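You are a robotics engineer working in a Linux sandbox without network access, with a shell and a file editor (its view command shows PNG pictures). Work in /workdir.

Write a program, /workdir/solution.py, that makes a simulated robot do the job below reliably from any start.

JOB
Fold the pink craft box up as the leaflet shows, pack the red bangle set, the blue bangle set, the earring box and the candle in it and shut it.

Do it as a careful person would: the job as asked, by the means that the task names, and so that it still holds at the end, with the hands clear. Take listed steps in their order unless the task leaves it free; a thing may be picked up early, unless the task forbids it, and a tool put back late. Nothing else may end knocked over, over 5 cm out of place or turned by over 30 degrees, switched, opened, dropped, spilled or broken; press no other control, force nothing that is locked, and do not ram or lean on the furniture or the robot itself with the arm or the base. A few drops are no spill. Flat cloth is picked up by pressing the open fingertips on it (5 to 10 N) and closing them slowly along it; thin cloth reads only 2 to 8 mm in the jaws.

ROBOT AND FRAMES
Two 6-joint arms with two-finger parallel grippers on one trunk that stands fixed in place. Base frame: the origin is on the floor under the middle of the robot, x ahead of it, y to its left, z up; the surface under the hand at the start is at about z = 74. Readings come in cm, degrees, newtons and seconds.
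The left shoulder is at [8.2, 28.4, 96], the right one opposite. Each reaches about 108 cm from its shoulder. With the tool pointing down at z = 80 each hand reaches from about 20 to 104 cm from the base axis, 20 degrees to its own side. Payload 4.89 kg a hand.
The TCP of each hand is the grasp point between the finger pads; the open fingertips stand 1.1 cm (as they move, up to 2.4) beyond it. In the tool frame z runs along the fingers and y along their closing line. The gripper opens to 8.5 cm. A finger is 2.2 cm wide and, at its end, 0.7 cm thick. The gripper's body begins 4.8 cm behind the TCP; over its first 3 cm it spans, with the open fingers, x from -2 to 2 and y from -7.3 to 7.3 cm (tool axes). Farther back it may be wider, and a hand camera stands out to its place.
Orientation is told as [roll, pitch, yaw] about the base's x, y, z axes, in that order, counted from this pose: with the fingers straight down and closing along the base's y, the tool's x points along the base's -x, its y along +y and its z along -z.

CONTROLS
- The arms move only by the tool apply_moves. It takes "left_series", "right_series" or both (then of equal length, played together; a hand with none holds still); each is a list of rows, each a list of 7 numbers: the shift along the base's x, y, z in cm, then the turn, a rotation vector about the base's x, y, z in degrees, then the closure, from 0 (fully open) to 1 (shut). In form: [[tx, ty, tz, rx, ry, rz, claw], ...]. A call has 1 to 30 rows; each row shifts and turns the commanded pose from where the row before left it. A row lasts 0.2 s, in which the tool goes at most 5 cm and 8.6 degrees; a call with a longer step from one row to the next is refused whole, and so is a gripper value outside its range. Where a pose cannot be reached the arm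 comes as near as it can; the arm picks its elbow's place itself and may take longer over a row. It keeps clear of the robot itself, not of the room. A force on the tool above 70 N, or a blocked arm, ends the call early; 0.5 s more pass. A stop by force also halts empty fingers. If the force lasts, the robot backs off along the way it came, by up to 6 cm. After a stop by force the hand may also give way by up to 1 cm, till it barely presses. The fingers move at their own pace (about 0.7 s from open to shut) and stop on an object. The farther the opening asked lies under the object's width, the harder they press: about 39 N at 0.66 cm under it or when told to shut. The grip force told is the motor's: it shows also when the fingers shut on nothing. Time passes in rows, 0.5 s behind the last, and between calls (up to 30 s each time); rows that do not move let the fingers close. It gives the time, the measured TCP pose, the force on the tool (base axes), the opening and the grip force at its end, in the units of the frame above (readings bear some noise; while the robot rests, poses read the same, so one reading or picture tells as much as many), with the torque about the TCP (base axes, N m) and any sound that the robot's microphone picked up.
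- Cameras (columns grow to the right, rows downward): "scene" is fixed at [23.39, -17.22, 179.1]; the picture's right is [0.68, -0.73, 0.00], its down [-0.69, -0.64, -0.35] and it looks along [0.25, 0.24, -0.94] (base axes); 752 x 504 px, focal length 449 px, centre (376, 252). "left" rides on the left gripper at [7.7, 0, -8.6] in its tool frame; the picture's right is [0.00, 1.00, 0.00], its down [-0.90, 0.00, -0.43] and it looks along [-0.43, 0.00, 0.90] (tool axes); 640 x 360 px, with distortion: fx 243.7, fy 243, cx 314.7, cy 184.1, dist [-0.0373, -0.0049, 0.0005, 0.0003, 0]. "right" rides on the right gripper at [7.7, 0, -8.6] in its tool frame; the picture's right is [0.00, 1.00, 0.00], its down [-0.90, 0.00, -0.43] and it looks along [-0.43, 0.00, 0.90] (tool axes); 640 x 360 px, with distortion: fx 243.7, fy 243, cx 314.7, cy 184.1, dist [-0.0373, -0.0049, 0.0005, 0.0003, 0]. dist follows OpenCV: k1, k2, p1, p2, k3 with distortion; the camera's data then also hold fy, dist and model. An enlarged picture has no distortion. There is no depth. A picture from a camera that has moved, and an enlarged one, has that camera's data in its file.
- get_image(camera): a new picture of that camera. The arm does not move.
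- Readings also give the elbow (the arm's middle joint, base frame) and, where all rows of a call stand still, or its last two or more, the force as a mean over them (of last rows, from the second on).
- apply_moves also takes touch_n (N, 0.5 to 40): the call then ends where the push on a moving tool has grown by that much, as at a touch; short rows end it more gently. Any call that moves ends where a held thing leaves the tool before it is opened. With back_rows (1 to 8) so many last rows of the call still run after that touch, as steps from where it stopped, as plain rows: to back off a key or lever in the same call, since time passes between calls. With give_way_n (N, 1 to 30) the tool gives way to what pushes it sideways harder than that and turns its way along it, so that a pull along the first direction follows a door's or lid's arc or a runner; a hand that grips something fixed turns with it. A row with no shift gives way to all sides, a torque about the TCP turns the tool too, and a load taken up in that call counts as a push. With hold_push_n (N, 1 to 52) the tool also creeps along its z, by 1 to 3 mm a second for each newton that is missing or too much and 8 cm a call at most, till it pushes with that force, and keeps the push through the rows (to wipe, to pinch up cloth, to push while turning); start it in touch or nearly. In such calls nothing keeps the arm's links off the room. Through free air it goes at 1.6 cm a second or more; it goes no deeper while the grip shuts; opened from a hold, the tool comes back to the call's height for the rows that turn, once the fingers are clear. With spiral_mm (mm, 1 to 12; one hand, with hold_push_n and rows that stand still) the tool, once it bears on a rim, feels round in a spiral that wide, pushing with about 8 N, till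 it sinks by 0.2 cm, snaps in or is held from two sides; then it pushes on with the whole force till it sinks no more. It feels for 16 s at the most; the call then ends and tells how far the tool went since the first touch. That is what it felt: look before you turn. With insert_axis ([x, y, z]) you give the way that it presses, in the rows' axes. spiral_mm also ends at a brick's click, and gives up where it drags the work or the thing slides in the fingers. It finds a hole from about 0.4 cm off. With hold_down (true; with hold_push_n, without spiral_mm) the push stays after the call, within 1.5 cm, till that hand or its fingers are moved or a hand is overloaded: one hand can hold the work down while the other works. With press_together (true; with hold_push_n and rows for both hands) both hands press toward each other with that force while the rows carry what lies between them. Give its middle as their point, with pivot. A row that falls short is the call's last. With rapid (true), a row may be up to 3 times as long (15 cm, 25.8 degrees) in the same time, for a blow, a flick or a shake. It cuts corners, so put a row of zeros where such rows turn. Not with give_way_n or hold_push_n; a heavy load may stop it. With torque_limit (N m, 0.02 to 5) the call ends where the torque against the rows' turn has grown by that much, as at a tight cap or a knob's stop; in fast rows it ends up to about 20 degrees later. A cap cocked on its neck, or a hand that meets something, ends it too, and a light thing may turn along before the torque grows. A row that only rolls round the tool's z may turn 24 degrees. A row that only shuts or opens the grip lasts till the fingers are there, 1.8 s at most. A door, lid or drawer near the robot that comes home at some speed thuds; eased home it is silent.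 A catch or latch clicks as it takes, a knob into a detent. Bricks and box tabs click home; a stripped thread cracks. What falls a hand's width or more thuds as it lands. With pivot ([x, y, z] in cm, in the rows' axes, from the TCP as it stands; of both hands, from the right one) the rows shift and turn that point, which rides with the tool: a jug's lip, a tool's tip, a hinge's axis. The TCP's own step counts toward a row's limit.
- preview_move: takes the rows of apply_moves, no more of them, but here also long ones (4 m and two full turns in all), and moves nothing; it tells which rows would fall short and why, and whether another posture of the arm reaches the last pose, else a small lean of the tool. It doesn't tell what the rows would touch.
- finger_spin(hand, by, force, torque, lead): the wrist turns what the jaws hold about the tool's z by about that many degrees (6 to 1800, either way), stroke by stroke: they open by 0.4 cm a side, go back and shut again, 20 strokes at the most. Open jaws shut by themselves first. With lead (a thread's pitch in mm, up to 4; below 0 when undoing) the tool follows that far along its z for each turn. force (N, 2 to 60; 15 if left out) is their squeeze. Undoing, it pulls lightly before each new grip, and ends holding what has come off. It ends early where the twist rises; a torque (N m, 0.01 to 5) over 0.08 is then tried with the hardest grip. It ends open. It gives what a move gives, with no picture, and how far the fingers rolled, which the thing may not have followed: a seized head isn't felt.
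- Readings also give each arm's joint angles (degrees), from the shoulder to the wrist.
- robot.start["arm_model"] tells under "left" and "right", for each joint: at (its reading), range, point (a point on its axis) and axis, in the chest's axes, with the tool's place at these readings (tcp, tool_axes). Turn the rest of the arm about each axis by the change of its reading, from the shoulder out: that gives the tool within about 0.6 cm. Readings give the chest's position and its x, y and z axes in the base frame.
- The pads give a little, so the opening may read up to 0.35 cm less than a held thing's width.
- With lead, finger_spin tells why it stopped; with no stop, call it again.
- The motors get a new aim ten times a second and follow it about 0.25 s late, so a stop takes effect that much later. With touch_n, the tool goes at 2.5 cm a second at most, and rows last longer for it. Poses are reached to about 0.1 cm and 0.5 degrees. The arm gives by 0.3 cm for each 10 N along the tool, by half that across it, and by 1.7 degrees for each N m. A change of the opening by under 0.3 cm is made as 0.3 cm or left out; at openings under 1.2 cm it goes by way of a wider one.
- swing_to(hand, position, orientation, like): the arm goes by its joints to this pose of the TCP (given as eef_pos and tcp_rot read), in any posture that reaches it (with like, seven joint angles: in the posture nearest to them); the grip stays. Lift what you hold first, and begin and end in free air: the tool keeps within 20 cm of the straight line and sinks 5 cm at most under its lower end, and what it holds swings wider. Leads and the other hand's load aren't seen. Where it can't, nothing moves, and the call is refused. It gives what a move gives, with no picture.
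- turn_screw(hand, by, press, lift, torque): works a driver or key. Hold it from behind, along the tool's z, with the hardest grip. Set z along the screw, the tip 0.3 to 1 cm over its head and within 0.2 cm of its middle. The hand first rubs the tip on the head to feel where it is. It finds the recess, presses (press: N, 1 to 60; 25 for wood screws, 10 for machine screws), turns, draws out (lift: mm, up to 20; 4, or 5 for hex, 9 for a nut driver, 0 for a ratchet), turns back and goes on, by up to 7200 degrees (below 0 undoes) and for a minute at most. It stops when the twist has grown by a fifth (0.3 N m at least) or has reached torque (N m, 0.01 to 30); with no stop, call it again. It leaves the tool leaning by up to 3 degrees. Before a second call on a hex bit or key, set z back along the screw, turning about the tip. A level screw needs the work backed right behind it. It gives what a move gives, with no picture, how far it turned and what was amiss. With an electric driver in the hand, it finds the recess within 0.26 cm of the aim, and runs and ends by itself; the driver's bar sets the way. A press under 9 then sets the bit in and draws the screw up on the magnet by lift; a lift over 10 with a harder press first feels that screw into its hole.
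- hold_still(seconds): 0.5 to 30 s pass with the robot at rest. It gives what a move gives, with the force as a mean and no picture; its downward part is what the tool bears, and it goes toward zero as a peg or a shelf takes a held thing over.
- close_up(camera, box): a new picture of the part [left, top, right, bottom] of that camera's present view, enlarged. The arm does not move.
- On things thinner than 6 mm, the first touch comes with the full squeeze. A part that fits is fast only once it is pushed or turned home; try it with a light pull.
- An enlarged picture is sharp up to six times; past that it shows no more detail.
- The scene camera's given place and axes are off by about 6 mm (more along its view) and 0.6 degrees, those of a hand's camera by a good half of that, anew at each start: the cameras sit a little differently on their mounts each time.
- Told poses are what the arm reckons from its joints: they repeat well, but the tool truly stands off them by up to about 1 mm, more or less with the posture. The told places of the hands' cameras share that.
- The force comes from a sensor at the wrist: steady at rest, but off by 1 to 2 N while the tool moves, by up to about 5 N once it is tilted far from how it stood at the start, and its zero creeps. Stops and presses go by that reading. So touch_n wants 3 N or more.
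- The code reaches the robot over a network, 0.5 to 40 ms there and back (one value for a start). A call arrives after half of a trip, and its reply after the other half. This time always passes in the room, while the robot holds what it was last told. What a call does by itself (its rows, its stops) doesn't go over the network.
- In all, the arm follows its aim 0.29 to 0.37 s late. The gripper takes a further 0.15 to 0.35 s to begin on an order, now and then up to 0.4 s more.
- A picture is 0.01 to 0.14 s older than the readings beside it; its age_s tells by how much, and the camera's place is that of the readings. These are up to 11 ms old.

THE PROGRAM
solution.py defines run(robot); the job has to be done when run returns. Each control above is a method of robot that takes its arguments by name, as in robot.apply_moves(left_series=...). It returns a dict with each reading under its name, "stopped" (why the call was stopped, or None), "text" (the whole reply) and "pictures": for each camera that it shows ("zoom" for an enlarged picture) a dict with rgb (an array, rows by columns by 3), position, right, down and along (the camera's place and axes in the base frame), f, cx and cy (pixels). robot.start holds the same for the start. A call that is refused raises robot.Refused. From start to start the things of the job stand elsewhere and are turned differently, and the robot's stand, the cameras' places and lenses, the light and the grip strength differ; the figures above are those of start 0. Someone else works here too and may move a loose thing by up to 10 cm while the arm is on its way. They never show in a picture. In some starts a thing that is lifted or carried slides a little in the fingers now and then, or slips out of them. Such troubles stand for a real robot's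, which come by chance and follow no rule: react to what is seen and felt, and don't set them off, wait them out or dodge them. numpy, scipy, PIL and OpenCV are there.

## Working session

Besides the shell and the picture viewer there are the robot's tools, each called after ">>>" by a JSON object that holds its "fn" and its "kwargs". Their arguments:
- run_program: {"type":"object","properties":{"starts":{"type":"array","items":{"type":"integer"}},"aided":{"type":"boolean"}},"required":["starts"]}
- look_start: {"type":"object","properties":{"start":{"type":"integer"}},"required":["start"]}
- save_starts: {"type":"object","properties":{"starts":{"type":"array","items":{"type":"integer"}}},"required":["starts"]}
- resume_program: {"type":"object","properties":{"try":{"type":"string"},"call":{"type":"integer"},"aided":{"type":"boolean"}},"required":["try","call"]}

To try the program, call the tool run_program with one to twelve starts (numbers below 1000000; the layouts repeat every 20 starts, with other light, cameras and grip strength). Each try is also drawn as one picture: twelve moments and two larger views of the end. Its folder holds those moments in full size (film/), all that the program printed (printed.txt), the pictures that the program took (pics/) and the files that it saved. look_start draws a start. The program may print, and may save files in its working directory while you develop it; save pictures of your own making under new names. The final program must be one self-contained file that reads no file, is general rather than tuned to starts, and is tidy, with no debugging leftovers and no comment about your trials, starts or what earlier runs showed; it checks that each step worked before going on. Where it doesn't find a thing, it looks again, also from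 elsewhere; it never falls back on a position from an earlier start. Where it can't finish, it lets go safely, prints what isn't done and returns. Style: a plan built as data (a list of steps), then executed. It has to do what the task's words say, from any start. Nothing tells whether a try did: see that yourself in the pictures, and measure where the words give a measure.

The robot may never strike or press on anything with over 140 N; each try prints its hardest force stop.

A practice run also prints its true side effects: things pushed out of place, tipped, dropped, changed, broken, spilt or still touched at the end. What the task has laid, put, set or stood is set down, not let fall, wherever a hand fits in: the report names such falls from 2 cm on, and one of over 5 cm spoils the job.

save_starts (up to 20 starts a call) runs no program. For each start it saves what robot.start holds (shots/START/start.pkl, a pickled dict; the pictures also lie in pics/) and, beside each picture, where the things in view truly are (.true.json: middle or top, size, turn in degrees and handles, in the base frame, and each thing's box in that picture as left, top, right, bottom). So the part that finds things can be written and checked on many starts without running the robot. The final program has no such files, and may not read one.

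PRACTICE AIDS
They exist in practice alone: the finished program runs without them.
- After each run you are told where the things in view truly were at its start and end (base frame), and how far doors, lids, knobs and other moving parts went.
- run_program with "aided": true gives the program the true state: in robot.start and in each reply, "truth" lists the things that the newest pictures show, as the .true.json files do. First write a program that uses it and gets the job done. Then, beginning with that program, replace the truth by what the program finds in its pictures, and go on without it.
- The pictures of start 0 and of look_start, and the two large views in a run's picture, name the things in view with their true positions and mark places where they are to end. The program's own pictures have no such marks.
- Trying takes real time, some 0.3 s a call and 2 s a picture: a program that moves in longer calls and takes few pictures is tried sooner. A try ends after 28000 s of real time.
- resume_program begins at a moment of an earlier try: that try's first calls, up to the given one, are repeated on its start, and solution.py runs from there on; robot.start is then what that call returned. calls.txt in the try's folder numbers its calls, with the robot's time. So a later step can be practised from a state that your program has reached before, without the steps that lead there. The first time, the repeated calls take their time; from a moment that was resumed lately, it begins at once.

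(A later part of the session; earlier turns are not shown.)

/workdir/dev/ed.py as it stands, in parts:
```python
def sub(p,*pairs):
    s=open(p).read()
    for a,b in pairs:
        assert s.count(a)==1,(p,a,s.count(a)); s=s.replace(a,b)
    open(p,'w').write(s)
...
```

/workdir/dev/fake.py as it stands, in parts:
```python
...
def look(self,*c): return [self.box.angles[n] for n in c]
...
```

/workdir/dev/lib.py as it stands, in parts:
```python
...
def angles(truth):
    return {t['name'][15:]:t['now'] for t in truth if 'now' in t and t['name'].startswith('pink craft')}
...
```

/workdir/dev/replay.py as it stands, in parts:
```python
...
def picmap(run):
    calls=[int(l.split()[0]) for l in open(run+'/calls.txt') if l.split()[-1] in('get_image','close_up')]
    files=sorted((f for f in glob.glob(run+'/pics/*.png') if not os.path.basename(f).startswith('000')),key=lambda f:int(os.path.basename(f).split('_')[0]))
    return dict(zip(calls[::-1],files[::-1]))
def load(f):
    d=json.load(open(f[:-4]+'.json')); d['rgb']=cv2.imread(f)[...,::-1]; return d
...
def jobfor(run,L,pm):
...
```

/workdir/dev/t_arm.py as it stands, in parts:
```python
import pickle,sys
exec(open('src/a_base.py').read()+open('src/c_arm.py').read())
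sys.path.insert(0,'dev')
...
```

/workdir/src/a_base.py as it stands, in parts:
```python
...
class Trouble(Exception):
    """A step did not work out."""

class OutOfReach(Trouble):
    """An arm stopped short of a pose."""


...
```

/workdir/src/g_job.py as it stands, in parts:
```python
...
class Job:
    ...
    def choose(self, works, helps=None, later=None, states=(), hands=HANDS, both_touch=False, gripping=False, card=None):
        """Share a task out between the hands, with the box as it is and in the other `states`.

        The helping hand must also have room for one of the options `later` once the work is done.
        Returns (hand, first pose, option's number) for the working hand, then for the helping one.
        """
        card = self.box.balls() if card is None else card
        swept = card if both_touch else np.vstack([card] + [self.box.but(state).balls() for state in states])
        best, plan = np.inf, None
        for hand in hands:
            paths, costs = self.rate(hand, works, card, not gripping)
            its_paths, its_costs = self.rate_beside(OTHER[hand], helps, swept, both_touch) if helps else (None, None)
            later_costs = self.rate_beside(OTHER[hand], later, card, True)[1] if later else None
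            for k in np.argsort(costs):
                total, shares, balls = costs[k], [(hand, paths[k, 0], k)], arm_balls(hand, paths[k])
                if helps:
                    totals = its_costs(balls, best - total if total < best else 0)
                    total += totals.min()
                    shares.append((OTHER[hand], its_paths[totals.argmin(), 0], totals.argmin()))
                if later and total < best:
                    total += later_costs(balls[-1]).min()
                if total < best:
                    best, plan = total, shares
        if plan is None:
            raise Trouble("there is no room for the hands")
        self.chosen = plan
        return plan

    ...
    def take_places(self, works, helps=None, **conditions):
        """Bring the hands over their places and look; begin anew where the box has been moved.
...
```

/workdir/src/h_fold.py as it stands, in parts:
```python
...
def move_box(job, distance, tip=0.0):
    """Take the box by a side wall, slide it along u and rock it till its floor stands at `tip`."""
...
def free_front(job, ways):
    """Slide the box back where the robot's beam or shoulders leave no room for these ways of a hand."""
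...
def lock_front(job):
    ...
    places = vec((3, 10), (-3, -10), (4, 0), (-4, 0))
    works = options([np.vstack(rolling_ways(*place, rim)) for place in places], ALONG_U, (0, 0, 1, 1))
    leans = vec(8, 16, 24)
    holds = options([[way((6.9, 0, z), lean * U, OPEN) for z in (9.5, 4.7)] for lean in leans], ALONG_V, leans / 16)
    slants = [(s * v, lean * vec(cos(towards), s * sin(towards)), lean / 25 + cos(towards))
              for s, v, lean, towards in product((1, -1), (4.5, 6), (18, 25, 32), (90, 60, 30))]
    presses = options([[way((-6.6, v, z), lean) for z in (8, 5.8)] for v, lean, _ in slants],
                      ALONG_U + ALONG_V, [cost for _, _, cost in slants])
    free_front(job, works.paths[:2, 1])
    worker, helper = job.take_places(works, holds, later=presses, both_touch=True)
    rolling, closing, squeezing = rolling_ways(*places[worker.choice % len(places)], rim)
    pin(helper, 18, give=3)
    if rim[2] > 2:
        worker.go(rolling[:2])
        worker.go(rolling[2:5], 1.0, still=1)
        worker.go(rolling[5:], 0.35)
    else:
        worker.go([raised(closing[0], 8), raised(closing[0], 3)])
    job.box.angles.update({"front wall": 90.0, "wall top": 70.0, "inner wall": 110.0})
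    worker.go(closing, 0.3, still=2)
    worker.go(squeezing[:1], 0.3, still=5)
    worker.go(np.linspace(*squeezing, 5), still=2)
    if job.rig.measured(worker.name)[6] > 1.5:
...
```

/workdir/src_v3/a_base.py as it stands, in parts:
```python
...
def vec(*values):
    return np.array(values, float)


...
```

```bash
cd /workdir && cat dev/ed.py && python - <<'EOF'
exec(open('dev/ed.py').read())
sub('src/h_fold.py',("""    free_front(job, works.paths[:2, 1])
    worker, helper = job.take_places(works, holds, later=presses, both_touch=True)
""","""    try:
        worker, helper = job.take_places(works, holds, later=presses, both_touch=True)
    except NoRoom:
        move_box(job, 2.5)
        worker, helper = job.take_places(works, holds, later=presses, both_touch=True)
"""))
sub('src/a_base.py',('''class OutOfReach(Trouble):''','''class NoRoom(Trouble):
    """The hands have no room for a step."""


class OutOfReach(Trouble):'''))
sub('src/g_job.py',('raise Trouble("there is no room for the hands")','raise NoRoom("there is no room for the hands")'))
EOF
bash dev/fk.sh
```

```text
def sub(p,*pairs):
    s=open(p).read()
    for a,b in pairs:
        assert s.count(a)==1,(p,a,s.count(a)); s=s.replace(a,b)
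    open(p,'w').write(s)
def between(p,a,b,new):
    s=open(p).read(); i=s.index(a); j=s.index(b,i) if b else len(s); open(p,'w').write(s[:i]+new+s[j:])
3 make room at the front 8s l [ 0.  10.2  0.  11.7  0. ] cl [9.  9.  9.  9.  4.6] ap 99.0 0.0s SLIDE 2.5 
5 pack the earring box 21s l [ 21.8  20.2   0.    0.  -38. ] cl [9.  9.  0.5 9.  6.2] ap 99.0 0.0s l [3.8 3.5 0.  0.  0. ] cl [9.  9.  9.  4.4 1.8] ap 99.0 0.0s PARK0
6 pack the earring box 21s l [ 9.3 28.   0.   0.  77. ] cl [1.3 8.1 2.8 9.  9. ] ap 99.0 0.0s l [3.8 3.5 0.  0.  0. ] cl [9.  9.  9.  4.4 1.8] ap 99.0 0.0s PARK0
7 make room at the front 8s l [ 0.  10.2  0.  11.7  0. ] cl [9.  9.  9.  7.7 4.6] ap 99.0 0.0s SLIDE 3.0 leaflet -0.0
10 make room at the front 8s l [ 0.  10.2  0.  11.7  0. ] cl [9.  9.  9.  6.  4.6] ap 99.0 0.0s SLIDE 4.0 
12 pack the earring box 21s l [ 25.6  21.4   0.    0.  -47. ] cl [9.  9.  0.5 9.  8.3] ap 99.0 0.0s l [3.8 3.5 0.  0.  0. ] cl [9.  9.  9.  4.4 1.8] ap 99.0 0.0s PARK0
14 roll the inner wall over and lock its tabs 45s l [  0.  -10.2   0.  -11.7   0. ] cl [9.  9.  9.  9.  4.6] ap 99.0 0.0s SLIDE 2.5  l [-16.7   3.3 -15.   10.  -90. ] r [  7.   0.   8.   0. 180.] cl [0.5 9.  9.  3.7 2. ]
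14 shut the lid 47s l [ 0.  -8.2  0.   0.   0. ] cl [9.  9.  9.  1.3 4.6] ap 99.0 0.0s SLIDE 2.5  r [24.3  0.  15.   0.  90. ] l [ -9.9   0.  -20.    0.    0. ] cl [3.8 9.  9.  2.1 0.7] ap 4.5 0.0s
16 roll the inner wall over and lock its tabs 32s l [-16.7   4.  -15.    0.  -90. ] r [  7.2   0.   16.    0.  180. ] cl [0.9 8.8 9.  9.  2.1] ap 3.6 0.2s JOIN r [ -7.   0. -25.  90.] ap 3.9
17 make room at the front 8s l [ 0.  10.2  0.  11.7  0. ] cl [9.  9.  9.  8.6 4.6] ap 99.0 0.0s SLIDE 3.5 
18 make room at the front 8s l [ 0.  10.2  0.  11.7  0. ] cl [9.  9.  9.  9.  4.6] ap 99.0 0.0s SLIDE 2.0 
18 shut the lid 47s l [ 0.  -8.2  0.   0.   0. ] cl [9.  8.1 9.  1.2 4.6] ap 99.0 0.0s SLIDE 3.0  r [24.3  0.  15.   0.  90. ] l [ -9.9   0.  -20.    0.    0. ] cl [3.5 2.4 8.9 1.9 0.7] ap 4.5 0.0s
```

```bash
cd /workdir && cat dev/hook.py dev/mk.py dev/replay.py dev/jumps.py; ls runs | tail -30
```

```text
# ---- development hook
import pickle,time,base64,traceback,zlib
np.set_printoptions(precision=2,suppress=True,linewidth=200)
PIV={'right side':(0,-8.15),'left side':(0,8.15),'front wall':(-7.17,0),'back wall':(7.17,0),'lid':(11.66,0),'lid flap':(24.95,0),'left lid wing':(18.3,7.7),'right lid wing':(18.3,-7.7)}
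LOG=[]; LOOKS=[]; T0=time.time()
def short(n): return ''.join(w[0] for w in n.split()) if ' ' in n else n
def log(*a):
    LOG.append(f"[{CNT.n} {CNT.clock:.0f}s] "+' '.join(str(x) for x in a)); open('log.txt','w').write('\n'.join(LOG)+'\n')
class Counter:
    def __init__(s,r,n): s.r=r; s.n=n; s.start=r.start; s.Refused=r.Refused; s.clock=r.start.get('clock',0); s.truth=None
    def __getattr__(s,k):
        f=getattr(s.r,k)
        def g(**kw):
            s.n+=1; r=f(**kw); s.clock=r.get('clock',s.clock); s.truth=r.get('truth')
            if r.get('stopped') and 'as was asked' not in r['stopped']: log('STOP',r['stopped'][:110])
            for l in r['text'].splitlines():
                if 'heard' in l or 'short' in l: log('TEXT',l[:200])
            if k=='apply_moves' and VERBOSE:
                for h in HANDS:
                    if h+'_series' in kw: log('   mv',h[0],len(kw[h+'_series']),JOB.box.from_base(vec(*r[h+'_eef_pos'])),'F',vec(*r[h+'_force'])@JOB.box.axes,'w',r[h+'_gripper_width'],r[h+'_finger_force'])
            return r
        return g
def truth(job,at=(4,0,2),rad=20):
    if not AIDED: return None,{}
    v=SCENE; uv=v.project(job.box.to_base(at)); r=rad*v.focal[0]/norm(job.box.to_base(at)-v.eye); W,H=v.size
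    CNT.close_up(camera='scene',box=[int(x) for x in(max(0,uv[0]-r*W/H),max(0,uv[1]-r),min(W,uv[0]+r*W/H),min(H,uv[1]+r))])
    T=SEEN+(CNT.truth or []); A=[];P=[];ang={}
    for t in T:
        n=t['name'][15:]
        if t['name'].startswith('pink craft') and 'now' in t: ang[n.replace('lid flap','flap').replace('lid wing','wing')]=t['now']
        if n in PIV and t['pivot'][2]<74.35: A.append(PIV[n]);P.append(t['pivot'][:2])
        if t['name']=='pink craft box': A.append((0,0));P.append(t['centre'][:2])
    if len(set(A))<2: return None,ang
    A=np.array(A);P=np.array(P);_,k=np.unique(A,axis=0,return_index=True);A=A[k];P=P[k];a=A-A.mean(0);p=P-P.mean(0)
    y=np.degrees(np.arctan2((a[:,0]*p[:,1]-a[:,1]*p[:,0]).sum(),(a*p).sum()));R=turn(y*Z)[:2,:2]
    return vec(*(P.mean(0)-R@A.mean(0)),y),ang
SEEN=[]; VIEWS=[]
_view=Rig.view
def view(self,camera,picture=None):
    v=_view(self,camera,picture); v.call=CNT.n
    if picture is None: SEEN.extend(CNT.truth or []); VIEWS.append((camera,CNT.n,v.balls))
    return v
Rig.view=view
_look=Job.look
def look(self,*creases):
    SEEN.clear(); VIEWS.clear(); before=dict(vars(self.box)); before['angles']=dict(before['angles']); t=time.time()
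    try: return _look(self,*creases)
    finally:
        tp,ang=truth(self); b=self.box
        LOOKS.append(dict(views=list(VIEWS),before=before,creases=creases,pose=tp,angles=ang,mounts=dict(self.rig.mounts))); pickle.dump(LOOKS,open('looks.pkl','wb'))
        e='' if tp is None else np.r_[b.from_base(vec(*tp[:2],0))[:2],tp[2]-b.heading]
        log(' look',[short(c) for c in creases],vec(b.x,b.y,b.heading),'err',e,' '.join(f"{short(n)}={a:.0f}"+(f"/{ang[n]:.0f}" if n in ang else '') for n,a in b.angles.items() if abs(a)>.5 or abs(ang.get(n,0))>3))
Job.look=look
_choose=Job.choose
def choose(self,works,helps=None,**kw):
    t=time.process_time(); plan=_choose(self,works,helps,**kw)
    log(' plan',*[f"{h[0]} {c.paths[k,0]}" for (h,_,k),c in zip(plan,(works,helps))],f'{time.process_time()-t:.1f}s'); return plan
Job.choose=choose
_find=find_gift
def find_gift(kind,views,box,near,reach,in_box=0.):
    g,a=_find(kind,views,box,near,reach,in_box); name=[n for n,k in KINDS.items() if k==kind][0]
    c=[t for t in SEEN[::-1] if t['name'] in name and 'centre' in t]; e=''
    if g and c: t=min(c,key=lambda t:round(norm(g.at-t['centre'][:2])/3)); e=f"err {g.at-t['centre'][:2]} z {t['centre'][2]} tilt {t['tilt']} {'' if g.round else round((g.yaw-t['yaw']+90)%180-90,1)}"
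    log(' gift',name,round(in_box,1),None if g is None else box.from_base(vec(*g.at,0))[:2],round(a,2),e,[v.call for v in views]); return g,a
def snapshot(job):
    return dict(box=vars(job.box),fence=job.fence,gifts={n:(*g.at,g.yaw,g.foot) for n,g in job.gifts.items()},mounts=job.rig.mounts,pose=job.rig.pose,n=CNT.n,locked=job.locked,heard=job.rig.heard,carrier=job.rig.carrier,taken=job.taken_from)
_plan=make_plan
def make_plan():
    def wrapped(k,step):
        def action(job,*a):
            log('STEP',k,step.text,f'real {time.time()-T0:.0f}'); pickle.dump(dict(snapshot(job),step=k),open(f'state{k}_{CNT.n}.pkl','wb'))
            try: step.action(job,*a)
            except Trouble as e: log('TROUBLE',e); raise
            if k==0: log(' table',round(job.box.table,2),job.rig.mounts)
        return step._replace(action=action)
    return [wrapped(k,s) for k,s in enumerate(_plan())][(STATE or {}).get('step',0):LAST+1]
_Job=Job
def Job(robot):
    global JOB,SCENE
    JOB=job=_Job(robot)
    if STATE:
        job.box=Box(**STATE['box']); job.fence=STATE['fence']; job.rig.mounts=STATE['mounts']; job.rig.pose=STATE['pose']
        job.locked=STATE.get('locked',{}); job.rig.heard=STATE.get('heard',''); job.rig.carrier=STATE.get('carrier'); job.taken_from=STATE.get('taken')
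        job.gifts={n:Gift(KINDS[n],*g) for n,g in STATE['gifts'].items()}
    if AIDED: SCENE=_view(job.rig,'scene',robot.start.get('pictures',{}).get('scene'))
    return job
_run=run
def run(robot):
    global CNT,AIDED
    CNT=Counter(robot,STATE['n'] if STATE else 0)
    try: _run(CNT)
    except Exception: log(traceback.format_exc()); print(traceback.format_exc()[-600:])
    log('END',f'real {time.time()-T0:.0f}')
"""usage: mk.py [last=N] [state=path] [aided=0] [verbose=0] [tries=N] | mk.py final"""
import sys,glob,pickle,base64
a=dict(x.split('=') for x in sys.argv[1:] if '=' in x)
s=''.join(open(f).read() for f in sorted(glob.glob('/workdir/src/*.py')))
if 'final' not in sys.argv:
    st='None'
    if 'state' in a:
        f=sorted(glob.glob(a['state']))[0]; d=open(f,'rb').read(); st=f"pickle.loads(base64.b64decode({base64.b64encode(d)!r}))"; print(f,'call',pickle.loads(d)['n'])
    s+=open('/workdir/dev/hook.py').read()+f"LAST={a.get('last',99)}; AIDED={a.get('aided',1)}; VERBOSE={a.get('verbose',1)}; STATE={st}\n"
    if 'tries' in a: s+=f"TRIES={a['tries']}\n"
    if 'extra' in a: s+=open(a['extra']).read()
open('/workdir/solution.py','w').write(s); compile(s,'s','exec')
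"""replay the looks of runs offline: replay.py [all] runs..."""
import pickle,sys,time,json,glob,os
exec(''.join(open(f).read() for f in sorted(glob.glob('/workdir/src/*.py'))))
np.set_printoptions(precision=2,suppress=True,linewidth=200)
def short(n): return ''.join(w[0] for w in n.split()) if ' ' in n else n
def picmap(run):
    calls=[int(l.split()[0]) for l in open(run+'/calls.txt') if l.split()[-1] in('get_image','close_up')]
    files=sorted((f for f in glob.glob(run+'/pics/*.png') if not os.path.basename(f).startswith('000')),key=lambda f:int(os.path.basename(f).split('_')[0]))
    return dict(zip(calls[::-1],files[::-1]))
def load(f):
    d=json.load(open(f[:-4]+'.json')); d['rgb']=cv2.imread(f)[...,::-1]; return d
def overlay(box,view,sc=1):
    im=np.clip(view.colour[...,::-1],0,255).astype(np.uint8).copy(); im=cv2.resize(im,None,fx=sc,fy=sc,interpolation=cv2.INTER_CUBIC)
    P=box.place(EDGE_POINTS)
    for p in view.project(P): cv2.circle(im,tuple(((p+.5)*sc-.5).round().astype(int).tolist()),1,(0,255,255),-1)
    idx,n,f,tot=match_edges(box,view,3); P=view.project(P[idx]); e=((P-f)*n).sum(1)
    for p,r in zip(P,e): cv2.circle(im,tuple(((p+.5)*sc-.5).round().astype(int).tolist()),2,(0,200,0) if abs(r)<1.3 else (0,0,255),-1)
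    return im
def jobfor(run,L,pm):
    job=Job.__new__(Job); job.box=Box(**L['before']); cams={}
    for cam,n,balls in L['views']:
        assert cam in pm[n],(cam,n,pm[n]); cams[cam]=View(cam,load(pm[n]),L['mounts'][cam],balls)
    job.locked=L.get('locked') or {n:90. for n in ('front wall','wall top','inner wall','left side','right side','left front ear','right front ear') if job.box.angles['wall top']==90 and 'front wall' not in L['creases']}
    class R: view=staticmethod(lambda c:cams.get(c))
    job.rig=R
    def views(cameras=HANDS):
        vs=[cams[c] for c in cameras if c in cams]
        for v in vs: v.balance_on_table(job.box)
        return vs
    job.views=views; return job,cams
if __name__=='__main__':
  for run in [a for a in sys.argv[1:] if '/' in a]:
    pm=picmap(run)
    for k,L in enumerate(pickle.load(open(run+'/looks.pkl','rb'))):
        if not L['creases'] and 'all' not in sys.argv: continue
        job,cams=jobfor(run,L,pm); t=time.time()
        try: job.look(*L['creases'])
        except Trouble as e: print(run,k,'TROUBLE',e); continue
        b=job.box; A=L['angles']
        bad=[f"{short(n)}={a:.0f}/{A[n]:.0f}" for n,a in b.angles.items() if n in A and abs(a-A[n])>6 and n not in job.locked and n not in('wall top','inner wall')]
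        if bad or 'v' in sys.argv: print(run,k,L['views'][0][1],[short(c) for c in L['creases']],*bad,f'{time.time()-t:.1f}s')
import re,glob,sys,numpy as np
for run in sorted(sum((glob.glob(f'runs/{r}_start*') for r in sys.argv[1:]),[])):
    last=None; step=''; g={}; out=[]
    for l in open(run+'/log.txt'):
        if 'STEP' in l: step=l.split('STEP')[1].split(' real')[0]
        m=re.search(r'look \[.*?\] \[(.*?)\] err',l)
        if m:
            p=np.array(m[1].split(),float)
            if last is not None and (np.hypot(*(p-last)[:2])>2.5 or abs(p-last)[2]>5) and 'make room' not in step: out.append(f'BOX {step} {(p-last).round(1)}')
            last=p
        if 'TROUBLE' in l and len(out)<6: out.append(step+':'+l.split('TROUBLE')[1].strip())
        if 'TEXT' in l and 'heard: click' not in l and len(out)<6: out.append(step+':'+l.split('TEXT')[1].strip()[:6]+l[-75:].strip())
        if 'STOP' in l and 'left the tool' not in l: out.append(step+':'+l.strip()[:80])
        if ' plan ' in l and 'pack the' in step: g[step]=g.get(step,0)+1
    print(run[5:],*out,{k:v for k,v in g.items() if v>2} or '',sep='\n    ' if out else ' ')
037_start5
038_start5
039_start5
040_start0
040_start1
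040_start10
040_start2
040_start4
040_start6
040_start7
040_start9
041_start6
042_start6
043_start6
044_start6
045_start6
046_start6
047_start6
048_start23
048_start25
048_start28
048_start31
048_start32
048_start33
048_start34
048_start35
048_start36
048_start37
048_start38
048_start39
```

```bash
cd /workdir && grep -n "look\|TROUBLE" runs/048_start28/log.txt | sed -n '18,40p' | cut -c1-220; python dev/replay.py all v runs/048_start28 | tail -12
```

```text
169:[179 319s] TROUBLE the box is not seen where it should be
172:[185 322s]  look ['floor', 'rw'] [46.24 10.15  8.07] err [14.13 -1.77  5.51] floor=37 fw=90 wt=90/93 iw=90 bw=37/37 ls=90/90 lfe=90 lbe=87/87 rs=90/90 rfe=90/90 rbe=87/87
177:[191 328s]  look [] [46.24 10.15  8.07] err [14.13 -1.77  5.51] floor=37 fw=90 wt=90/93 iw=90 bw=37/37 ls=90/90 lfe=90 lbe=87/87 rs=90/90 rfe=90/90 rbe=87/87
178:[191 328s] TROUBLE the box is not seen where it should be
181:[197 331s]  look ['floor', 'rw'] [46.24 10.15  8.07] err [14.13 -1.77  5.51] floor=37 fw=90 wt=90/93 iw=90 bw=37/37 ls=90/90 lfe=90 lbe=87/87 rs=90/90 rfe=90/90 rbe=87/87
186:[203 337s]  look [] [46.24 10.15  8.07] err [14.13 -1.77  5.51] floor=37 fw=90 wt=90/93 iw=90 bw=37/37 ls=90/90 lfe=90 lbe=87/87 rs=90/90 rfe=90/90 rbe=87/87
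187:[203 337s] TROUBLE the box is not seen where it should be
190:[209 340s]  look ['floor', 'rw'] [46.24 10.15  8.07] err [14.13 -1.77  5.51] floor=37 fw=90 wt=90/93 iw=90 bw=37/37 ls=90/90 lfe=90 lbe=87/87 rs=90/90 rfe=90/90 rbe=87/87
195:[215 345s]  look [] [46.24 10.15  8.07] err [14.13 -1.77  5.51] floor=37 fw=90 wt=90/93 iw=90 bw=37/37 ls=90/90 lfe=90 lbe=87/87 rs=90/90 rfe=90/90 rbe=87/87
196:[215 345s] TROUBLE the box is not seen where it should be
199:[221 347s]  look ['floor', 'rw'] [46.24 10.15  8.07] err [14.13 -1.77  5.51] floor=37 fw=90 wt=90/93 iw=90 bw=37/37 ls=90/90 lfe=90 lbe=87/87 rs=90/90 rfe=90/90 rbe=87/87
204:[227 353s]  look [] [46.24 10.15  8.07] err [14.13 -1.77  5.51] floor=37 fw=90 wt=90/93 iw=90 bw=37/37 ls=90/90 lfe=90 lbe=87/87 rs=90/90 rfe=90/90 rbe=87/87
205:[227 353s] TROUBLE the box is not seen where it should be
208:[233 356s]  look ['floor', 'rw'] [46.24 10.15  8.07] err [14.13 -1.77  5.51] floor=37 fw=90 wt=90/93 iw=90 bw=37/37 ls=90/90 lfe=90 lbe=87/87 rs=90/90 rfe=90/90 rbe=87/87
runs/048_start28 14 160 [] 0.1s
runs/048_start28 15 170 ['floor'] 0.7s
runs/048_start28 16 176 [] 0.9s
runs/048_start28 17 182 ['floor', 'rw'] 3.0s
runs/048_start28 18 188 [] 0.9s
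runs/048_start28 19 194 ['floor', 'rw'] 2.7s
runs/048_start28 20 200 [] 0.9s
runs/048_start28 21 206 ['floor', 'rw'] 2.4s
runs/048_start28 22 212 [] 0.9s
runs/048_start28 23 218 ['floor', 'rw'] 2.4s
runs/048_start28 24 224 [] 0.9s
runs/048_start28 25 230 ['floor', 'rw'] 2.6s
```

```bash
cd /workdir && python - <<'EOF'
import sys
sys.argv=['x']
src=open('dev/replay.py').read().split("if __name__")[0]
exec(src)
run='runs/048_start28'; pm=picmap(run)
for k,L in enumerate(pickle.load(open(run+'/looks.pkl','rb'))):
    if k in (16,17):
        job,cams=jobfor(run,L,pm); job.look(*L['creases']); b=job.box
        print(k,vec(b.x,b.y,b.heading),L['pose'],b.angles['floor'],b.angles['back wall'])
EOF
cp -r src src_v4; python dev/mk.py verbose=1
```

```text
16 [60.51 10.33 13.9 ] [60.48 10.38 13.59] 0.0 37.56443206975997
17 [60.48 10.32 13.81] [60.48 10.38 13.59] 0.07386104015049476 37.38190339232469
```

>>> {"fn": "run_program", "kwargs": {"starts": [43,48,54,56,58,47,40,41,42,44,46,50], "aided": true}}

```text
start 43: the program ran to its end; ended at 723 s after 430 calls; force stops 0; side effects: none; picture: runs/049_start43/film.png
truly, at the start (base frame, cm): pink craft box middle [38.8, 6.6, 74.1], turned -105.0 degrees; bangle set middle [34.2, 27.6, 74.9], turned -141.0 degrees; pink craft box inside top [39.0, 6.5, 74.3], turned -105.0 degrees; bangle set middle [44.4, -16.6, 74.9], turned -22.0 degrees; earring box middle [60.4, 20.3, 74.9], turned 67.0 degrees; candle middle [32.7, -16.4, 74.9], turned -57.0 degrees; pink craft box left back ear middle [50.5, 14.2, 74.1], turned to 0.0 degrees (shut 90.0, open 0.0); pink craft box left side middle [41.5, 16.6, 74.1], turned to 0.0 degrees (shut 90.0, open 0.0); pink craft box left lid wing middle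 [59.2, 10.8, 74.1], turned to 0.0 degrees (shut 90.0, open 0.0); pink craft box right lid wing middle [54.3, -7.3, 74.1], turned to 0.0 degrees (shut 90.0, open 0.0); pearl coil middle [55.6, -33.4, 74.5], turned 170.0 degrees; pearl coil middle [49.0, -33.4, 74.5], turned 40.0 degrees; pink craft box right back ear middle [45.2, -5.9, 74.1], turned to 0.0 degrees (shut 90.0, open 0.0); pearl coil middle [42.4, -33.4, 74.5], turned 110.0 degrees; pink craft box left front ear middle [32.2, 19.1, 74.1], turned to -0.0 degrees (shut 90.0, open 0.0); pink craft box back wall middle [47.9, 4.1, 74.1], turned to -0.0 degrees (shut 90.0, open 0.0)
truly, at the end (base frame, cm): pink craft box middle [34.1, 7.6, 74.1], turned -110.0 degrees; pearl coil middle [42.4, -33.4, 74.5], turned 110.0 degrees; pearl coil middle [35.8, -33.4, 74.5], turned -50.0 degrees; pearl coil middle [42.4, -40.0, 74.5], turned 5.0 degrees; pearl coil middle [49.0, -33.4, 74.5], turned 40.0 degrees; pearl coil middle [35.8, -40.0, 74.5], turned 80.0 degrees; pearl coil middle [49.0, -40.0, 74.5], turned -150.0 degrees; pearl coil middle [55.6, -33.4, 74.5], turned 170.0 degrees; pearl coil middle [55.6, -40.0, 74.5], turned -80.0 degrees; pink craft box left side middle [36.9, 15.2, 76.4], turned to 90.5 degrees (shut 90.0, open 0.0); gluing board middle [46.8, -53.0, 75.5], turned -90.0 degrees; pink craft box lid middle [34.8, 7.3, 78.3], turned to 95.3 degrees (shut 90.0, open 0.0); pink craft box wall top middle [27.7, 9.9, 78.6], turned to 91.6 degrees (shut 90.0, open 0.0); pink craft box inner wall middle [28.1, 9.8, 76.4], turned to 87.8 degrees (shut 90.0, open 0.0); pink craft box lid flap middle [28.5, 9.7, 76.2], turned to 83.9 degrees (shut 90.0, open 0.0); pink craft box front wall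 middle [27.4, 10.1, 76.4], turned to 89.4 degrees (shut 90.0, open 0.0)
truly, parts that move: pink craft box left back ear turns from 90 (shut) to 0 (open) degrees: 0 at the start, -7.1 to 155.4 on the way, 89.4 at the end; pink craft box left side turns from 90 (shut) to 0 (open) degrees: 0 at the start, 0 to 138.1 on the way, 90.5 at the end; pink craft box left lid wing turns from 90 (shut) to 0 (open) degrees: 0 at the start, 0 to 172 on the way, 93.9 at the end; pink craft box right lid wing turns from 90 (shut) to 0 (open) degrees: 0 at the start, 0 to 172 on the way, 93.8 at the end; pink craft box right back ear turns from 90 (shut) to 0 (open) degrees: 0 at the start, -10.8 to 153.7 on the way, 89.4 at the end; pink craft box left front ear turns from 90 (shut) to 0 (open) degrees: -0 at the start, -7.1 to 127.1 on the way, 89.6 at the end; pink craft box back wall turns from 90 (shut) to 0 (open) degrees: -0 at the start, -0.5 to 91.1 on the way, 87.4 at the end; pink craft box front wall turns from 90 (shut) to 0 (open) degrees: -0 at the start, -0.1 to 90.8 on the way, 89.4 at the end
roll the inner wall over and lock its tabs: the card is not held down
roll the inner wall over and lock its tabs: the card is not held down
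roll the inner wall over and lock its tabs: the card is not held down
roll the inner wall over and lock its tabs: the card is not held down
The box is folded, packed and shut.

start 48: the program ran to its end; ended at 642 s after 350 calls; force stops 0; side effects: none; picture: runs/049_start48/film.png
truly, at the start (base frame, cm): pink craft box middle [50.9, 10.4, 74.1], turned -86.0 degrees; bangle set middle [47.6, 31.0, 74.9], turned 11.0 degrees; pink craft box inside top [51.0, 10.4, 74.3], turned -86.0 degrees; bangle set middle [51.0, -10.2, 74.9], turned 130.0 degrees; earring box middle [56.7, 30.5, 74.9], turned 18.0 degrees; candle middle [49.3, -20.7, 74.9], turned -143.0 degrees; pink craft box right side middle [51.6, 0.0, 74.1], turned to 0.0 degrees (shut 90.0, open 0.0); pink craft box right back ear middle [60.9, 0.7, 74.1], turned to 0.0 degrees (shut 90.0, open 0.0); pink craft box right front ear middle [41.9, -0.7, 74.1], turned to -0.0 degrees (shut 90.0, open 0.0); pink craft box left back ear middle [59.5, 21.4, 74.1], turned to 0.0 degrees (shut 90.0, open 0.0); pink craft box left side middle [50.1, 20.8, 74.1], turned to 0.0 degrees (shut 90.0, open 0.0); pearl coil middle [54.0, -28.4, 74.5], turned 40.0 degrees; pink craft box right lid wing middle [70.1, 2.3, 74.1], turned to 0.0 degrees (shut 90.0, open 0.0); pearl coil middle [60.6, -28.4, 74.5], turned 170.0 degrees; pearl coil middle [47.4, -28.4, 74.5], turned 110.0 degrees; pink craft box back wall middle [60.3, 11.0, 74.1], turned to -0.0 degrees (shut 90.0, open 0.0)
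truly, at the end (base frame, cm): pink craft box middle [47.5, 10.4, 74.1], turned -85.0 degrees; pink craft box inside top [47.6, 10.4, 74.3], turned -85.0 degrees; pearl coil middle [40.8, -35.0, 74.5], turned 80.0 degrees; pearl coil middle [40.8, -28.4, 74.5], turned -50.0 degrees; pearl coil middle [47.4, -35.0, 74.5], turned 5.0 degrees; pearl coil middle [47.4, -28.4, 74.5], turned 110.0 degrees; pearl coil middle [54.0, -35.0, 74.5], turned -150.0 degrees; pink craft box left side middle [46.8, 18.6, 76.4], turned to 90.1 degrees (shut 90.0, open 0.0); pink craft box left lid wing middle [47.4, 18.0, 76.6], turned to 94.1 degrees (shut 90.0, open 0.0); pearl coil middle [54.0, -28.4, 74.5], turned 40.0 degrees; pink craft box left front ear middle [40.2, 15.2, 76.4], turned to 89.6 degrees (shut 90.0, open 0.0); gluing board middle [51.8, -48.0, 75.5], turned -90.0 degrees; pink craft box left back ear middle [53.9, 16.6, 76.4], turned to 89.4 degrees (shut 90.0, open 0.0); pearl coil middle [60.6, -35.0, 74.5], turned -80.0 degrees; pearl coil middle [60.6, -28.4, 74.5], turned 170.0 degrees; pink craft box wall top middle [40.6, 9.9, 78.6], turned to 91.2 degrees (shut 90.0, open 0.0)
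truly, parts that move: pink craft box right side turns from 90 (shut) to 0 (open) degrees: 0 at the start, 0 to 140.4 on the way, 90.1 at the end; pink craft box right back ear turns from 90 (shut) to 0 (open) degrees: 0 at the start, -11.9 to 155 on the way, 89.4 at the end; pink craft box right front ear turns from 90 (shut) to 0 (open) degrees: -0 at the start, -11.9 to 127.9 on the way, 89.6 at the end; pink craft box left back ear turns from 90 (shut) to 0 (open) degrees: 0 at the start, -10.8 to 154 on the way, 89.4 at the end; pink craft box left side turns from 90 (shut) to 0 (open) degrees: 0 at the start, 0 to 139.8 on the way, 90.1 at the end; pink craft box right lid wing turns from 90 (shut) to 0 (open) degrees: 0 at the start, 0 to 170.5 on the way, 93.1 at the end; pink craft box back wall turns from 90 (shut) to 0 (open) degrees: -0 at the start, -0.2 to 91.1 on the way, 87.4 at the end; pink craft box left front ear turns from 90 (shut) to 0 (open) degrees: -0 at the start, -10.8 to 125.6 on the way, 89.6 at the end
pack the earring box: the fingers missed the earring box
The box is folded, packed and shut.

start 54: the program ran to its end; ended at 275 s after 182 calls; force stops 0; side effects: none; picture: runs/049_start54/film.png
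truly, at the start (base frame, cm): pink craft box middle [44.6, 8.8, 74.1], turned -129.0 degrees; bangle set middle [31.4, 25.5, 74.9], turned -123.0 degrees; pink craft box inside top [44.7, 8.7, 74.3], turned -129.0 degrees; bangle set middle [53.5, -24.3, 74.9], turned -10.0 degrees; earring box middle [52.2, 26.4, 74.9], turned -78.0 degrees; candle middle [34.9, -19.0, 74.9], turned 169.0 degrees; pink craft box left side middle [51.1, 16.9, 74.1], turned to 0.0 degrees (shut 90.0, open 0.0); pink craft box left back ear middle [58.4, 11.0, 74.1], turned to 0.0 degrees (shut 90.0, open 0.0); pink craft box left front ear middle [43.6, 23.0, 74.1], turned to -0.0 degrees (shut 90.0, open 0.0); pink craft box right lid wing middle [53.1, -10.2, 74.1], turned to 0.0 degrees (shut 90.0, open 0.0); pink craft box left lid wing middle [64.9, 4.4, 74.1], turned to 0.0 degrees (shut 90.0, open 0.0); pink craft box lid flap middle [65.4, -8.1, 74.1], turned to 0.0 degrees (shut 90.0, open 0.0); pink craft box lid middle [58.8, -2.7, 74.1], turned to 0.0 degrees (shut 90.0, open 0.0); pink craft box back wall middle [51.9, 2.9, 74.1], turned to -0.0 degrees (shut 90.0, open 0.0); pink craft box front wall middle [37.2, 14.7, 74.1], turned to -0.0 degrees (shut 90.0, open 0.0); craft box leaflet middle [85.2, 5.5, 87.3], turned -90.0 degrees
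truly, at the end (base frame, cm): pink craft box middle [45.3, 9.1, 74.2], turned -128.0 degrees; bangle set middle [31.4, 25.5, 74.9], turned -123.0 degrees; pink craft box inside top [45.4, 9.0, 74.3], turned -128.0 degrees; bangle set middle [53.5, -24.3, 74.9], turned -10.0 degrees; earring box middle [52.2, 26.4, 74.9], turned -78.0 degrees; candle middle [34.9, -19.0, 74.9], turned 169.0 degrees; pink craft box wall top middle [39.9, 13.3, 78.7], turned to 90.3 degrees (shut 90.0, open 0.0); pink craft box inner wall middle [40.2, 13.1, 76.4], turned to 88.8 degrees (shut 90.0, open 0.0); pink craft box front wall middle [39.7, 13.5, 76.4], turned to 89.4 degrees (shut 90.0, open 0.0); pink craft box left side middle [50.3, 15.4, 76.4], turned to 91.2 degrees (shut 90.0, open 0.0); pink craft box right side middle [40.3, 2.7, 76.4], turned to 91.3 degrees (shut 90.0, open 0.0); pink craft box right back ear middle [47.4, 0.4, 76.3], turned to 85.3 degrees (shut 90.0, open 0.0); pink craft box left back ear middle [54.3, 9.1, 76.3], turned to 83.7 degrees (shut 90.0, open 0.0); pink craft box back wall middle [52.7, 3.2, 74.2], turned to -0.1 degrees (shut 90.0, open 0.0); pink craft box lid middle [59.7, -2.3, 74.2], turned to 0.1 degrees (shut 90.0, open 0.0); pink craft box left lid wing middle [65.7, 4.9, 74.2], turned to -0.0 degrees (shut 90.0, open 0.0)
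truly, parts that move: pink craft box left side turns from 90 (shut) to 0 (open) degrees: 0 at the start, 0 to 139.3 on the way, 91.2 at the end; pink craft box left back ear turns from 90 (shut) to 0 (open) degrees: 0 at the start, -9.5 to 153.8 on the way, 83.7 at the end; pink craft box left front ear turns from 90 (shut) to 0 (open) degrees: -0 at the start, -9.6 to 126.7 on the way, 89.6 at the end; pink craft box right lid wing turns from 90 (shut) to 0 (open) degrees: 0 at the start, 0 to 0 on the way, -0 at the end; pink craft box left lid wing turns from 90 (shut) to 0 (open) degrees: 0 at the start, 0 to 0 on the way, -0 at the end; pink craft box lid flap turns from 90 (shut) to 0 (open) degrees: 0 at the start, 0 to 0 on the way, 0 at the end; pink craft box lid turns from 90 (shut) to 0 (open) degrees: 0 at the start, -0.2 to 0.1 on the way, 0.1 at the end; pink craft box back wall turns from 90 (shut) to 0 (open) degrees: -0 at the start, -1 to 0.8 on the way, -0.1 at the end
make room at the back: no free way for the right hand
make room at the back: no free way for the right hand
make room at the back: no free way for the left hand
make room at the back: no free way for the left hand
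make room at the back: no free way for the right hand
Not done: make room at the back; fold the back wall; fold the right wing; fold the left wing; fold the flap; set the box on its floor; pack the red bangle set; pack the blue bangle set; pack the earring box; pack the candle; see that the red bangle set is still in; see that the blue bangle set is still in; see that the earring box is still in; see that the candle is still in; shut the lid; take the hands away

start 56: the program ran to its end; ended at 605 s after 343 calls; force stops 0; side effects: none; picture: runs/049_start56/film.png
truly, at the start (base frame, cm): pink craft box middle [45.7, 5.5, 74.1], turned -120.0 degrees; bangle set middle [57.6, 28.0, 74.9], turned -134.0 degrees; pink craft box inside top [45.8, 5.4, 74.3], turned -120.0 degrees; bangle set middle [57.7, -22.4, 74.9], turned 147.0 degrees; earring box middle [40.9, 27.3, 74.9], turned 85.0 degrees; candle middle [41.0, -14.9, 74.9], turned 43.0 degrees; pink craft box right lid wing middle [57.1, -11.9, 74.1], turned to 0.0 degrees (shut 90.0, open 0.0); pearl coil middle [60.6, -33.4, 74.5], turned 170.0 degrees; pink craft box lid flap middle [68.9, -7.8, 74.1], turned to 0.0 degrees (shut 90.0, open 0.0); pearl coil middle [54.0, -33.4, 74.5], turned 40.0 degrees; pink craft box lid middle [61.6, -3.6, 74.1], turned to -0.0 degrees (shut 90.0, open 0.0); pink craft box right back ear middle [48.6, -8.2, 74.1], turned to 0.0 degrees (shut 90.0, open 0.0); pearl coil middle [47.4, -33.4, 74.5], turned 110.0 degrees; pearl coil middle [60.6, -40.0, 74.5], turned -80.0 degrees; pearl coil middle [54.0, -40.0, 74.5], turned -150.0 degrees; pink craft box left side middle [50.9, 14.5, 74.1], turned to 0.0 degrees (shut 90.0, open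 0.0)
truly, at the end (base frame, cm): pearl coil middle [40.8, -33.4, 74.5], turned -50.0 degrees; pearl coil middle [47.4, -33.4, 74.5], turned 110.0 degrees; pearl coil middle [40.8, -40.0, 74.5], turned 80.0 degrees; pearl coil middle [47.4, -40.0, 74.5], turned 5.0 degrees; pearl coil middle [54.0, -33.4, 74.5], turned 40.0 degrees; pearl coil middle [54.0, -40.0, 74.5], turned -150.0 degrees; pink craft box left side middle [46.4, 15.2, 76.4], turned to 90.0 degrees (shut 90.0, open 0.0); pink craft box left lid wing middle [46.6, 14.5, 76.6], turned to 92.0 degrees (shut 90.0, open 0.0); pink craft box wall top middle [36.5, 11.3, 78.6], turned to 91.5 degrees (shut 90.0, open 0.0); pearl coil middle [60.6, -33.4, 74.5], turned 170.0 degrees; pearl coil middle [60.6, -40.0, 74.5], turned -80.0 degrees; pink craft box front wall middle [36.2, 11.5, 76.4], turned to 89.4 degrees (shut 90.0, open 0.0); gluing board middle [51.8, -53.0, 75.5], turned -90.0 degrees; pink craft box lid middle [43.1, 7.7, 78.3], turned to 95.4 degrees (shut 90.0, open 0.0); pink craft box back wall middle [48.9, 4.5, 76.4], turned to 87.4 degrees (shut 90.0, open 0.0); pink craft box right side middle [38.6, 0.9, 76.4], turned to 91.0 degrees (shut 90.0, open 0.0)
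truly, parts that move: pink craft box right lid wing turns from 90 (shut) to 0 (open) degrees: 0 at the start, 0 to 172 on the way, 93.6 at the end; pink craft box lid flap turns from 90 (shut) to 0 (open) degrees: 0 at the start, 0 to 113.5 on the way, 84.2 at the end; pink craft box lid turns from 90 (shut) to 0 (open) degrees: -0 at the start, -0.3 to 95.4 on the way, 95.4 at the end; pink craft box right back ear turns from 90 (shut) to 0 (open) degrees: 0 at the start, -12 to 156 on the way, 89.5 at the end; pink craft box left side turns from 90 (shut) to 0 (open) degrees: 0 at the start, 0 to 139.1 on the way, 90 at the end; pink craft box left front ear turns from 90 (shut) to 0 (open) degrees: -0 at the start, -9.1 to 126.5 on the way, 89.6 at the end; pink craft box inner wall turns from 90 (shut) to 0 (open) degrees: 0 at the start, 0 to 112 on the way, 87.6 at the end; pink craft box wall top turns from 90 (shut) to 0 (open) degrees: -0 at the start, -0 to 94.5 on the way, 91.5 at the end
fold the back wall: there is no room for the hands
The box is folded, packed and shut.

start 58: the program ran to its end; ended at 688 s after 414 calls; force stops 0; side effects: none; picture: runs/049_start58/film.png
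truly, at the start (base frame, cm): pink craft box middle [37.6, 5.6, 74.1], turned -121.0 degrees; bangle set middle [27.3, 27.2, 74.9], turned -147.0 degrees; pink craft box inside top [37.8, 5.5, 74.3], turned -121.0 degrees; bangle set middle [45.9, -25.1, 74.9], turned -2.0 degrees; earring box middle [47.1, 28.0, 74.9], turned 50.0 degrees; candle middle [29.9, -17.0, 74.9], turned 104.0 degrees; pink craft box lid flap middle [60.6, -8.1, 74.1], turned to 0.0 degrees (shut 90.0, open 0.0); pink craft box right lid wing middle [48.8, -12.0, 74.1], turned to 0.0 degrees (shut 90.0, open 0.0); pink craft box lid middle [53.4, -3.8, 74.1], turned to 0.0 degrees (shut 90.0, open 0.0); craft box leaflet middle [79.7, 3.1, 87.3], turned -90.0 degrees; pearl coil middle [50.6, -33.4, 74.5], turned 170.0 degrees; pink craft box left lid wing middle [58.4, 4.1, 74.1], turned to 0.0 degrees (shut 90.0, open 0.0); pink craft box right back ear middle [40.4, -8.2, 74.1], turned to 0.0 degrees (shut 90.0, open 0.0); pink craft box back wall middle [45.7, 0.7, 74.1], turned to -0.0 degrees (shut 90.0, open 0.0); pearl coil middle [44.0, -33.4, 74.5], turned 40.0 degrees; pearl coil middle [50.6, -40.0, 74.5], turned -80.0 degrees
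truly, at the end (base frame, cm): pink craft box middle [33.8, 6.9, 74.1], turned -114.0 degrees; pearl coil middle [44.0, -33.4, 74.5], turned 40.0 degrees; pearl coil middle [37.4, -33.4, 74.5], turned 110.0 degrees; pearl coil middle [44.0, -40.0, 74.5], turned -150.0 degrees; pearl coil middle [50.6, -33.4, 74.5], turned 170.0 degrees; pearl coil middle [37.4, -40.0, 74.5], turned 5.0 degrees; pearl coil middle [50.6, -40.0, 74.5], turned -80.0 degrees; pearl coil middle [30.8, -33.4, 74.5], turned -50.0 degrees; pearl coil middle [30.8, -40.0, 74.5], turned 80.0 degrees; pink craft box left side middle [37.2, 14.4, 76.4], turned to 89.4 degrees (shut 90.0, open 0.0); gluing board middle [41.8, -53.0, 75.5], turned -90.0 degrees; pink craft box wall top middle [27.6, 9.7, 78.7], turned to 89.3 degrees (shut 90.0, open 0.0); pink craft box lid middle [34.3, 6.7, 78.4], turned to 92.5 degrees (shut 90.0, open 0.0); pink craft box inner wall middle [27.9, 9.6, 76.4], turned to 89.8 degrees (shut 90.0, open 0.0); pink craft box lid flap middle [28.2, 9.4, 76.3], turned to 87.7 degrees (shut 90.0, open 0.0); pink craft box front wall middle [27.3, 9.8, 76.4], turned to 89.3 degrees (shut 90.0, open 0.0)
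truly, parts that move: pink craft box lid flap turns from 90 (shut) to 0 (open) degrees: 0 at the start, 0 to 112.6 on the way, 87.7 at the end; pink craft box right lid wing turns from 90 (shut) to 0 (open) degrees: 0 at the start, 0 to 172 on the way, 94.3 at the end; pink craft box lid turns from 90 (shut) to 0 (open) degrees: 0 at the start, -0.3 to 92.5 on the way, 92.5 at the end; pink craft box left lid wing turns from 90 (shut) to 0 (open) degrees: 0 at the start, 0 to 171.2 on the way, 93.2 at the end; pink craft box right back ear turns from 90 (shut) to 0 (open) degrees: 0 at the start, -10.6 to 153.8 on the way, 89.6 at the end; pink craft box back wall turns from 90 (shut) to 0 (open) degrees: -0 at the start, -0.3 to 91.1 on the way, 90 at the end; pink craft box left front ear turns from 90 (shut) to 0 (open) degrees: -0 at the start, -8 to 126 on the way, 89.6 at the end; pink craft box left side turns from 90 (shut) to 0 (open) degrees: 0 at the start, 0 to 138.5 on the way, 89.4 at the end
roll the inner wall over and lock its tabs: the card is not held down
roll the inner wall over and lock its tabs: the card is not held down
roll the inner wall over and lock its tabs: the card is not held down
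The box is folded, packed and shut.

start 47: the program ran to its end; ended at 682 s after 400 calls; force stops 1, the hardest at 70 N; side effects: none; picture: runs/049_start47/film.png
truly, at the start (base frame, cm): pink craft box middle [38.2, 10.6, 74.1], turned -92.0 degrees; bangle set middle [30.7, 28.5, 74.9], turned -72.0 degrees; pink craft box inside top [38.4, 10.6, 74.3], turned -92.0 degrees; bangle set middle [50.8, -7.8, 74.9], turned -13.0 degrees; earring box middle [39.4, 33.0, 74.9], turned -44.0 degrees; candle middle [54.6, -17.5, 74.9], turned 8.0 degrees; pink craft box right lid wing middle [56.5, 0.6, 74.1], turned to 0.0 degrees (shut 90.0, open 0.0); pink craft box right back ear middle [47.2, -0.1, 74.1], turned to 0.0 degrees (shut 90.0, open 0.0); pink craft box left lid wing middle [57.1, 19.4, 74.1], turned to 0.0 degrees (shut 90.0, open 0.0); pink craft box lid middle [56.5, 10.0, 74.1], turned to 0.0 degrees (shut 90.0, open 0.0); pink craft box left back ear middle [47.9, 20.7, 74.1], turned to 0.0 degrees (shut 90.0, open 0.0); pink craft box right side middle [37.9, 0.2, 74.1], turned to 0.0 degrees (shut 90.0, open 0.0); pearl coil middle [50.6, -28.4, 74.5], turned 170.0 degrees; pink craft box back wall middle [47.6, 10.3, 74.1], turned to -0.0 degrees (shut 90.0, open 0.0); pink craft box lid flap middle [65.0, 9.7, 74.1], turned to 0.0 degrees (shut 90.0, open 0.0); craft box leaflet middle [79.9, 10.0, 87.3], turned -90.0 degrees
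truly, at the end (base frame, cm): pink craft box middle [33.1, 11.5, 74.1], turned -87.0 degrees; pink craft box inside top [33.3, 11.5, 74.3], turned -87.0 degrees; pearl coil middle [44.0, -35.0, 74.5], turned -150.0 degrees; pearl coil middle [44.0, -28.4, 74.5], turned 40.0 degrees; pearl coil middle [37.4, -35.0, 74.5], turned 5.0 degrees; pearl coil middle [37.4, -28.4, 74.5], turned 110.0 degrees; pearl coil middle [50.6, -35.0, 74.5], turned -80.0 degrees; pearl coil middle [50.6, -28.4, 74.5], turned 170.0 degrees; pearl coil middle [30.8, -35.0, 74.5], turned 80.0 degrees; pearl coil middle [30.8, -28.4, 74.5], turned -50.0 degrees; pink craft box left lid wing middle [33.2, 19.1, 76.6], turned to 94.1 degrees (shut 90.0, open 0.0); pink craft box left side middle [32.7, 19.6, 76.4], turned to 90.9 degrees (shut 90.0, open 0.0); gluing board middle [41.8, -48.0, 75.5], turned -90.0 degrees; pink craft box back wall middle [40.4, 11.8, 76.4], turned to 87.4 degrees (shut 90.0, open 0.0); pink craft box lid middle [33.8, 11.5, 78.3], turned to 95.3 degrees (shut 90.0, open 0.0); pink craft box wall top middle [26.3, 11.1, 78.6], turned to 91.1 degrees (shut 90.0, open 0.0)
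truly, parts that move: pink craft box right lid wing turns from 90 (shut) to 0 (open) degrees: 0 at the start, 0 to 172 on the way, 94.3 at the end; pink craft box right back ear turns from 90 (shut) to 0 (open) degrees: 0 at the start, -11.1 to 154.9 on the way, 89.4 at the end; pink craft box left lid wing turns from 90 (shut) to 0 (open) degrees: 0 at the start, 0 to 172 on the way, 94.1 at the end; pink craft box lid turns from 90 (shut) to 0 (open) degrees: 0 at the start, -0.7 to 95.3 on the way, 95.3 at the end; pink craft box left back ear turns from 90 (shut) to 0 (open) degrees: 0 at the start, -12.6 to 152 on the way, 89.4 at the end; pink craft box right side turns from 90 (shut) to 0 (open) degrees: 0 at the start, 0 to 140 on the way, 90.8 at the end; pink craft box back wall turns from 90 (shut) to 0 (open) degrees: -0 at the start, -0.7 to 91.1 on the way, 87.4 at the end; pink craft box lid flap turns from 90 (shut) to 0 (open) degrees: 0 at the start, 0 to 114.7 on the way, 84.3 at the end
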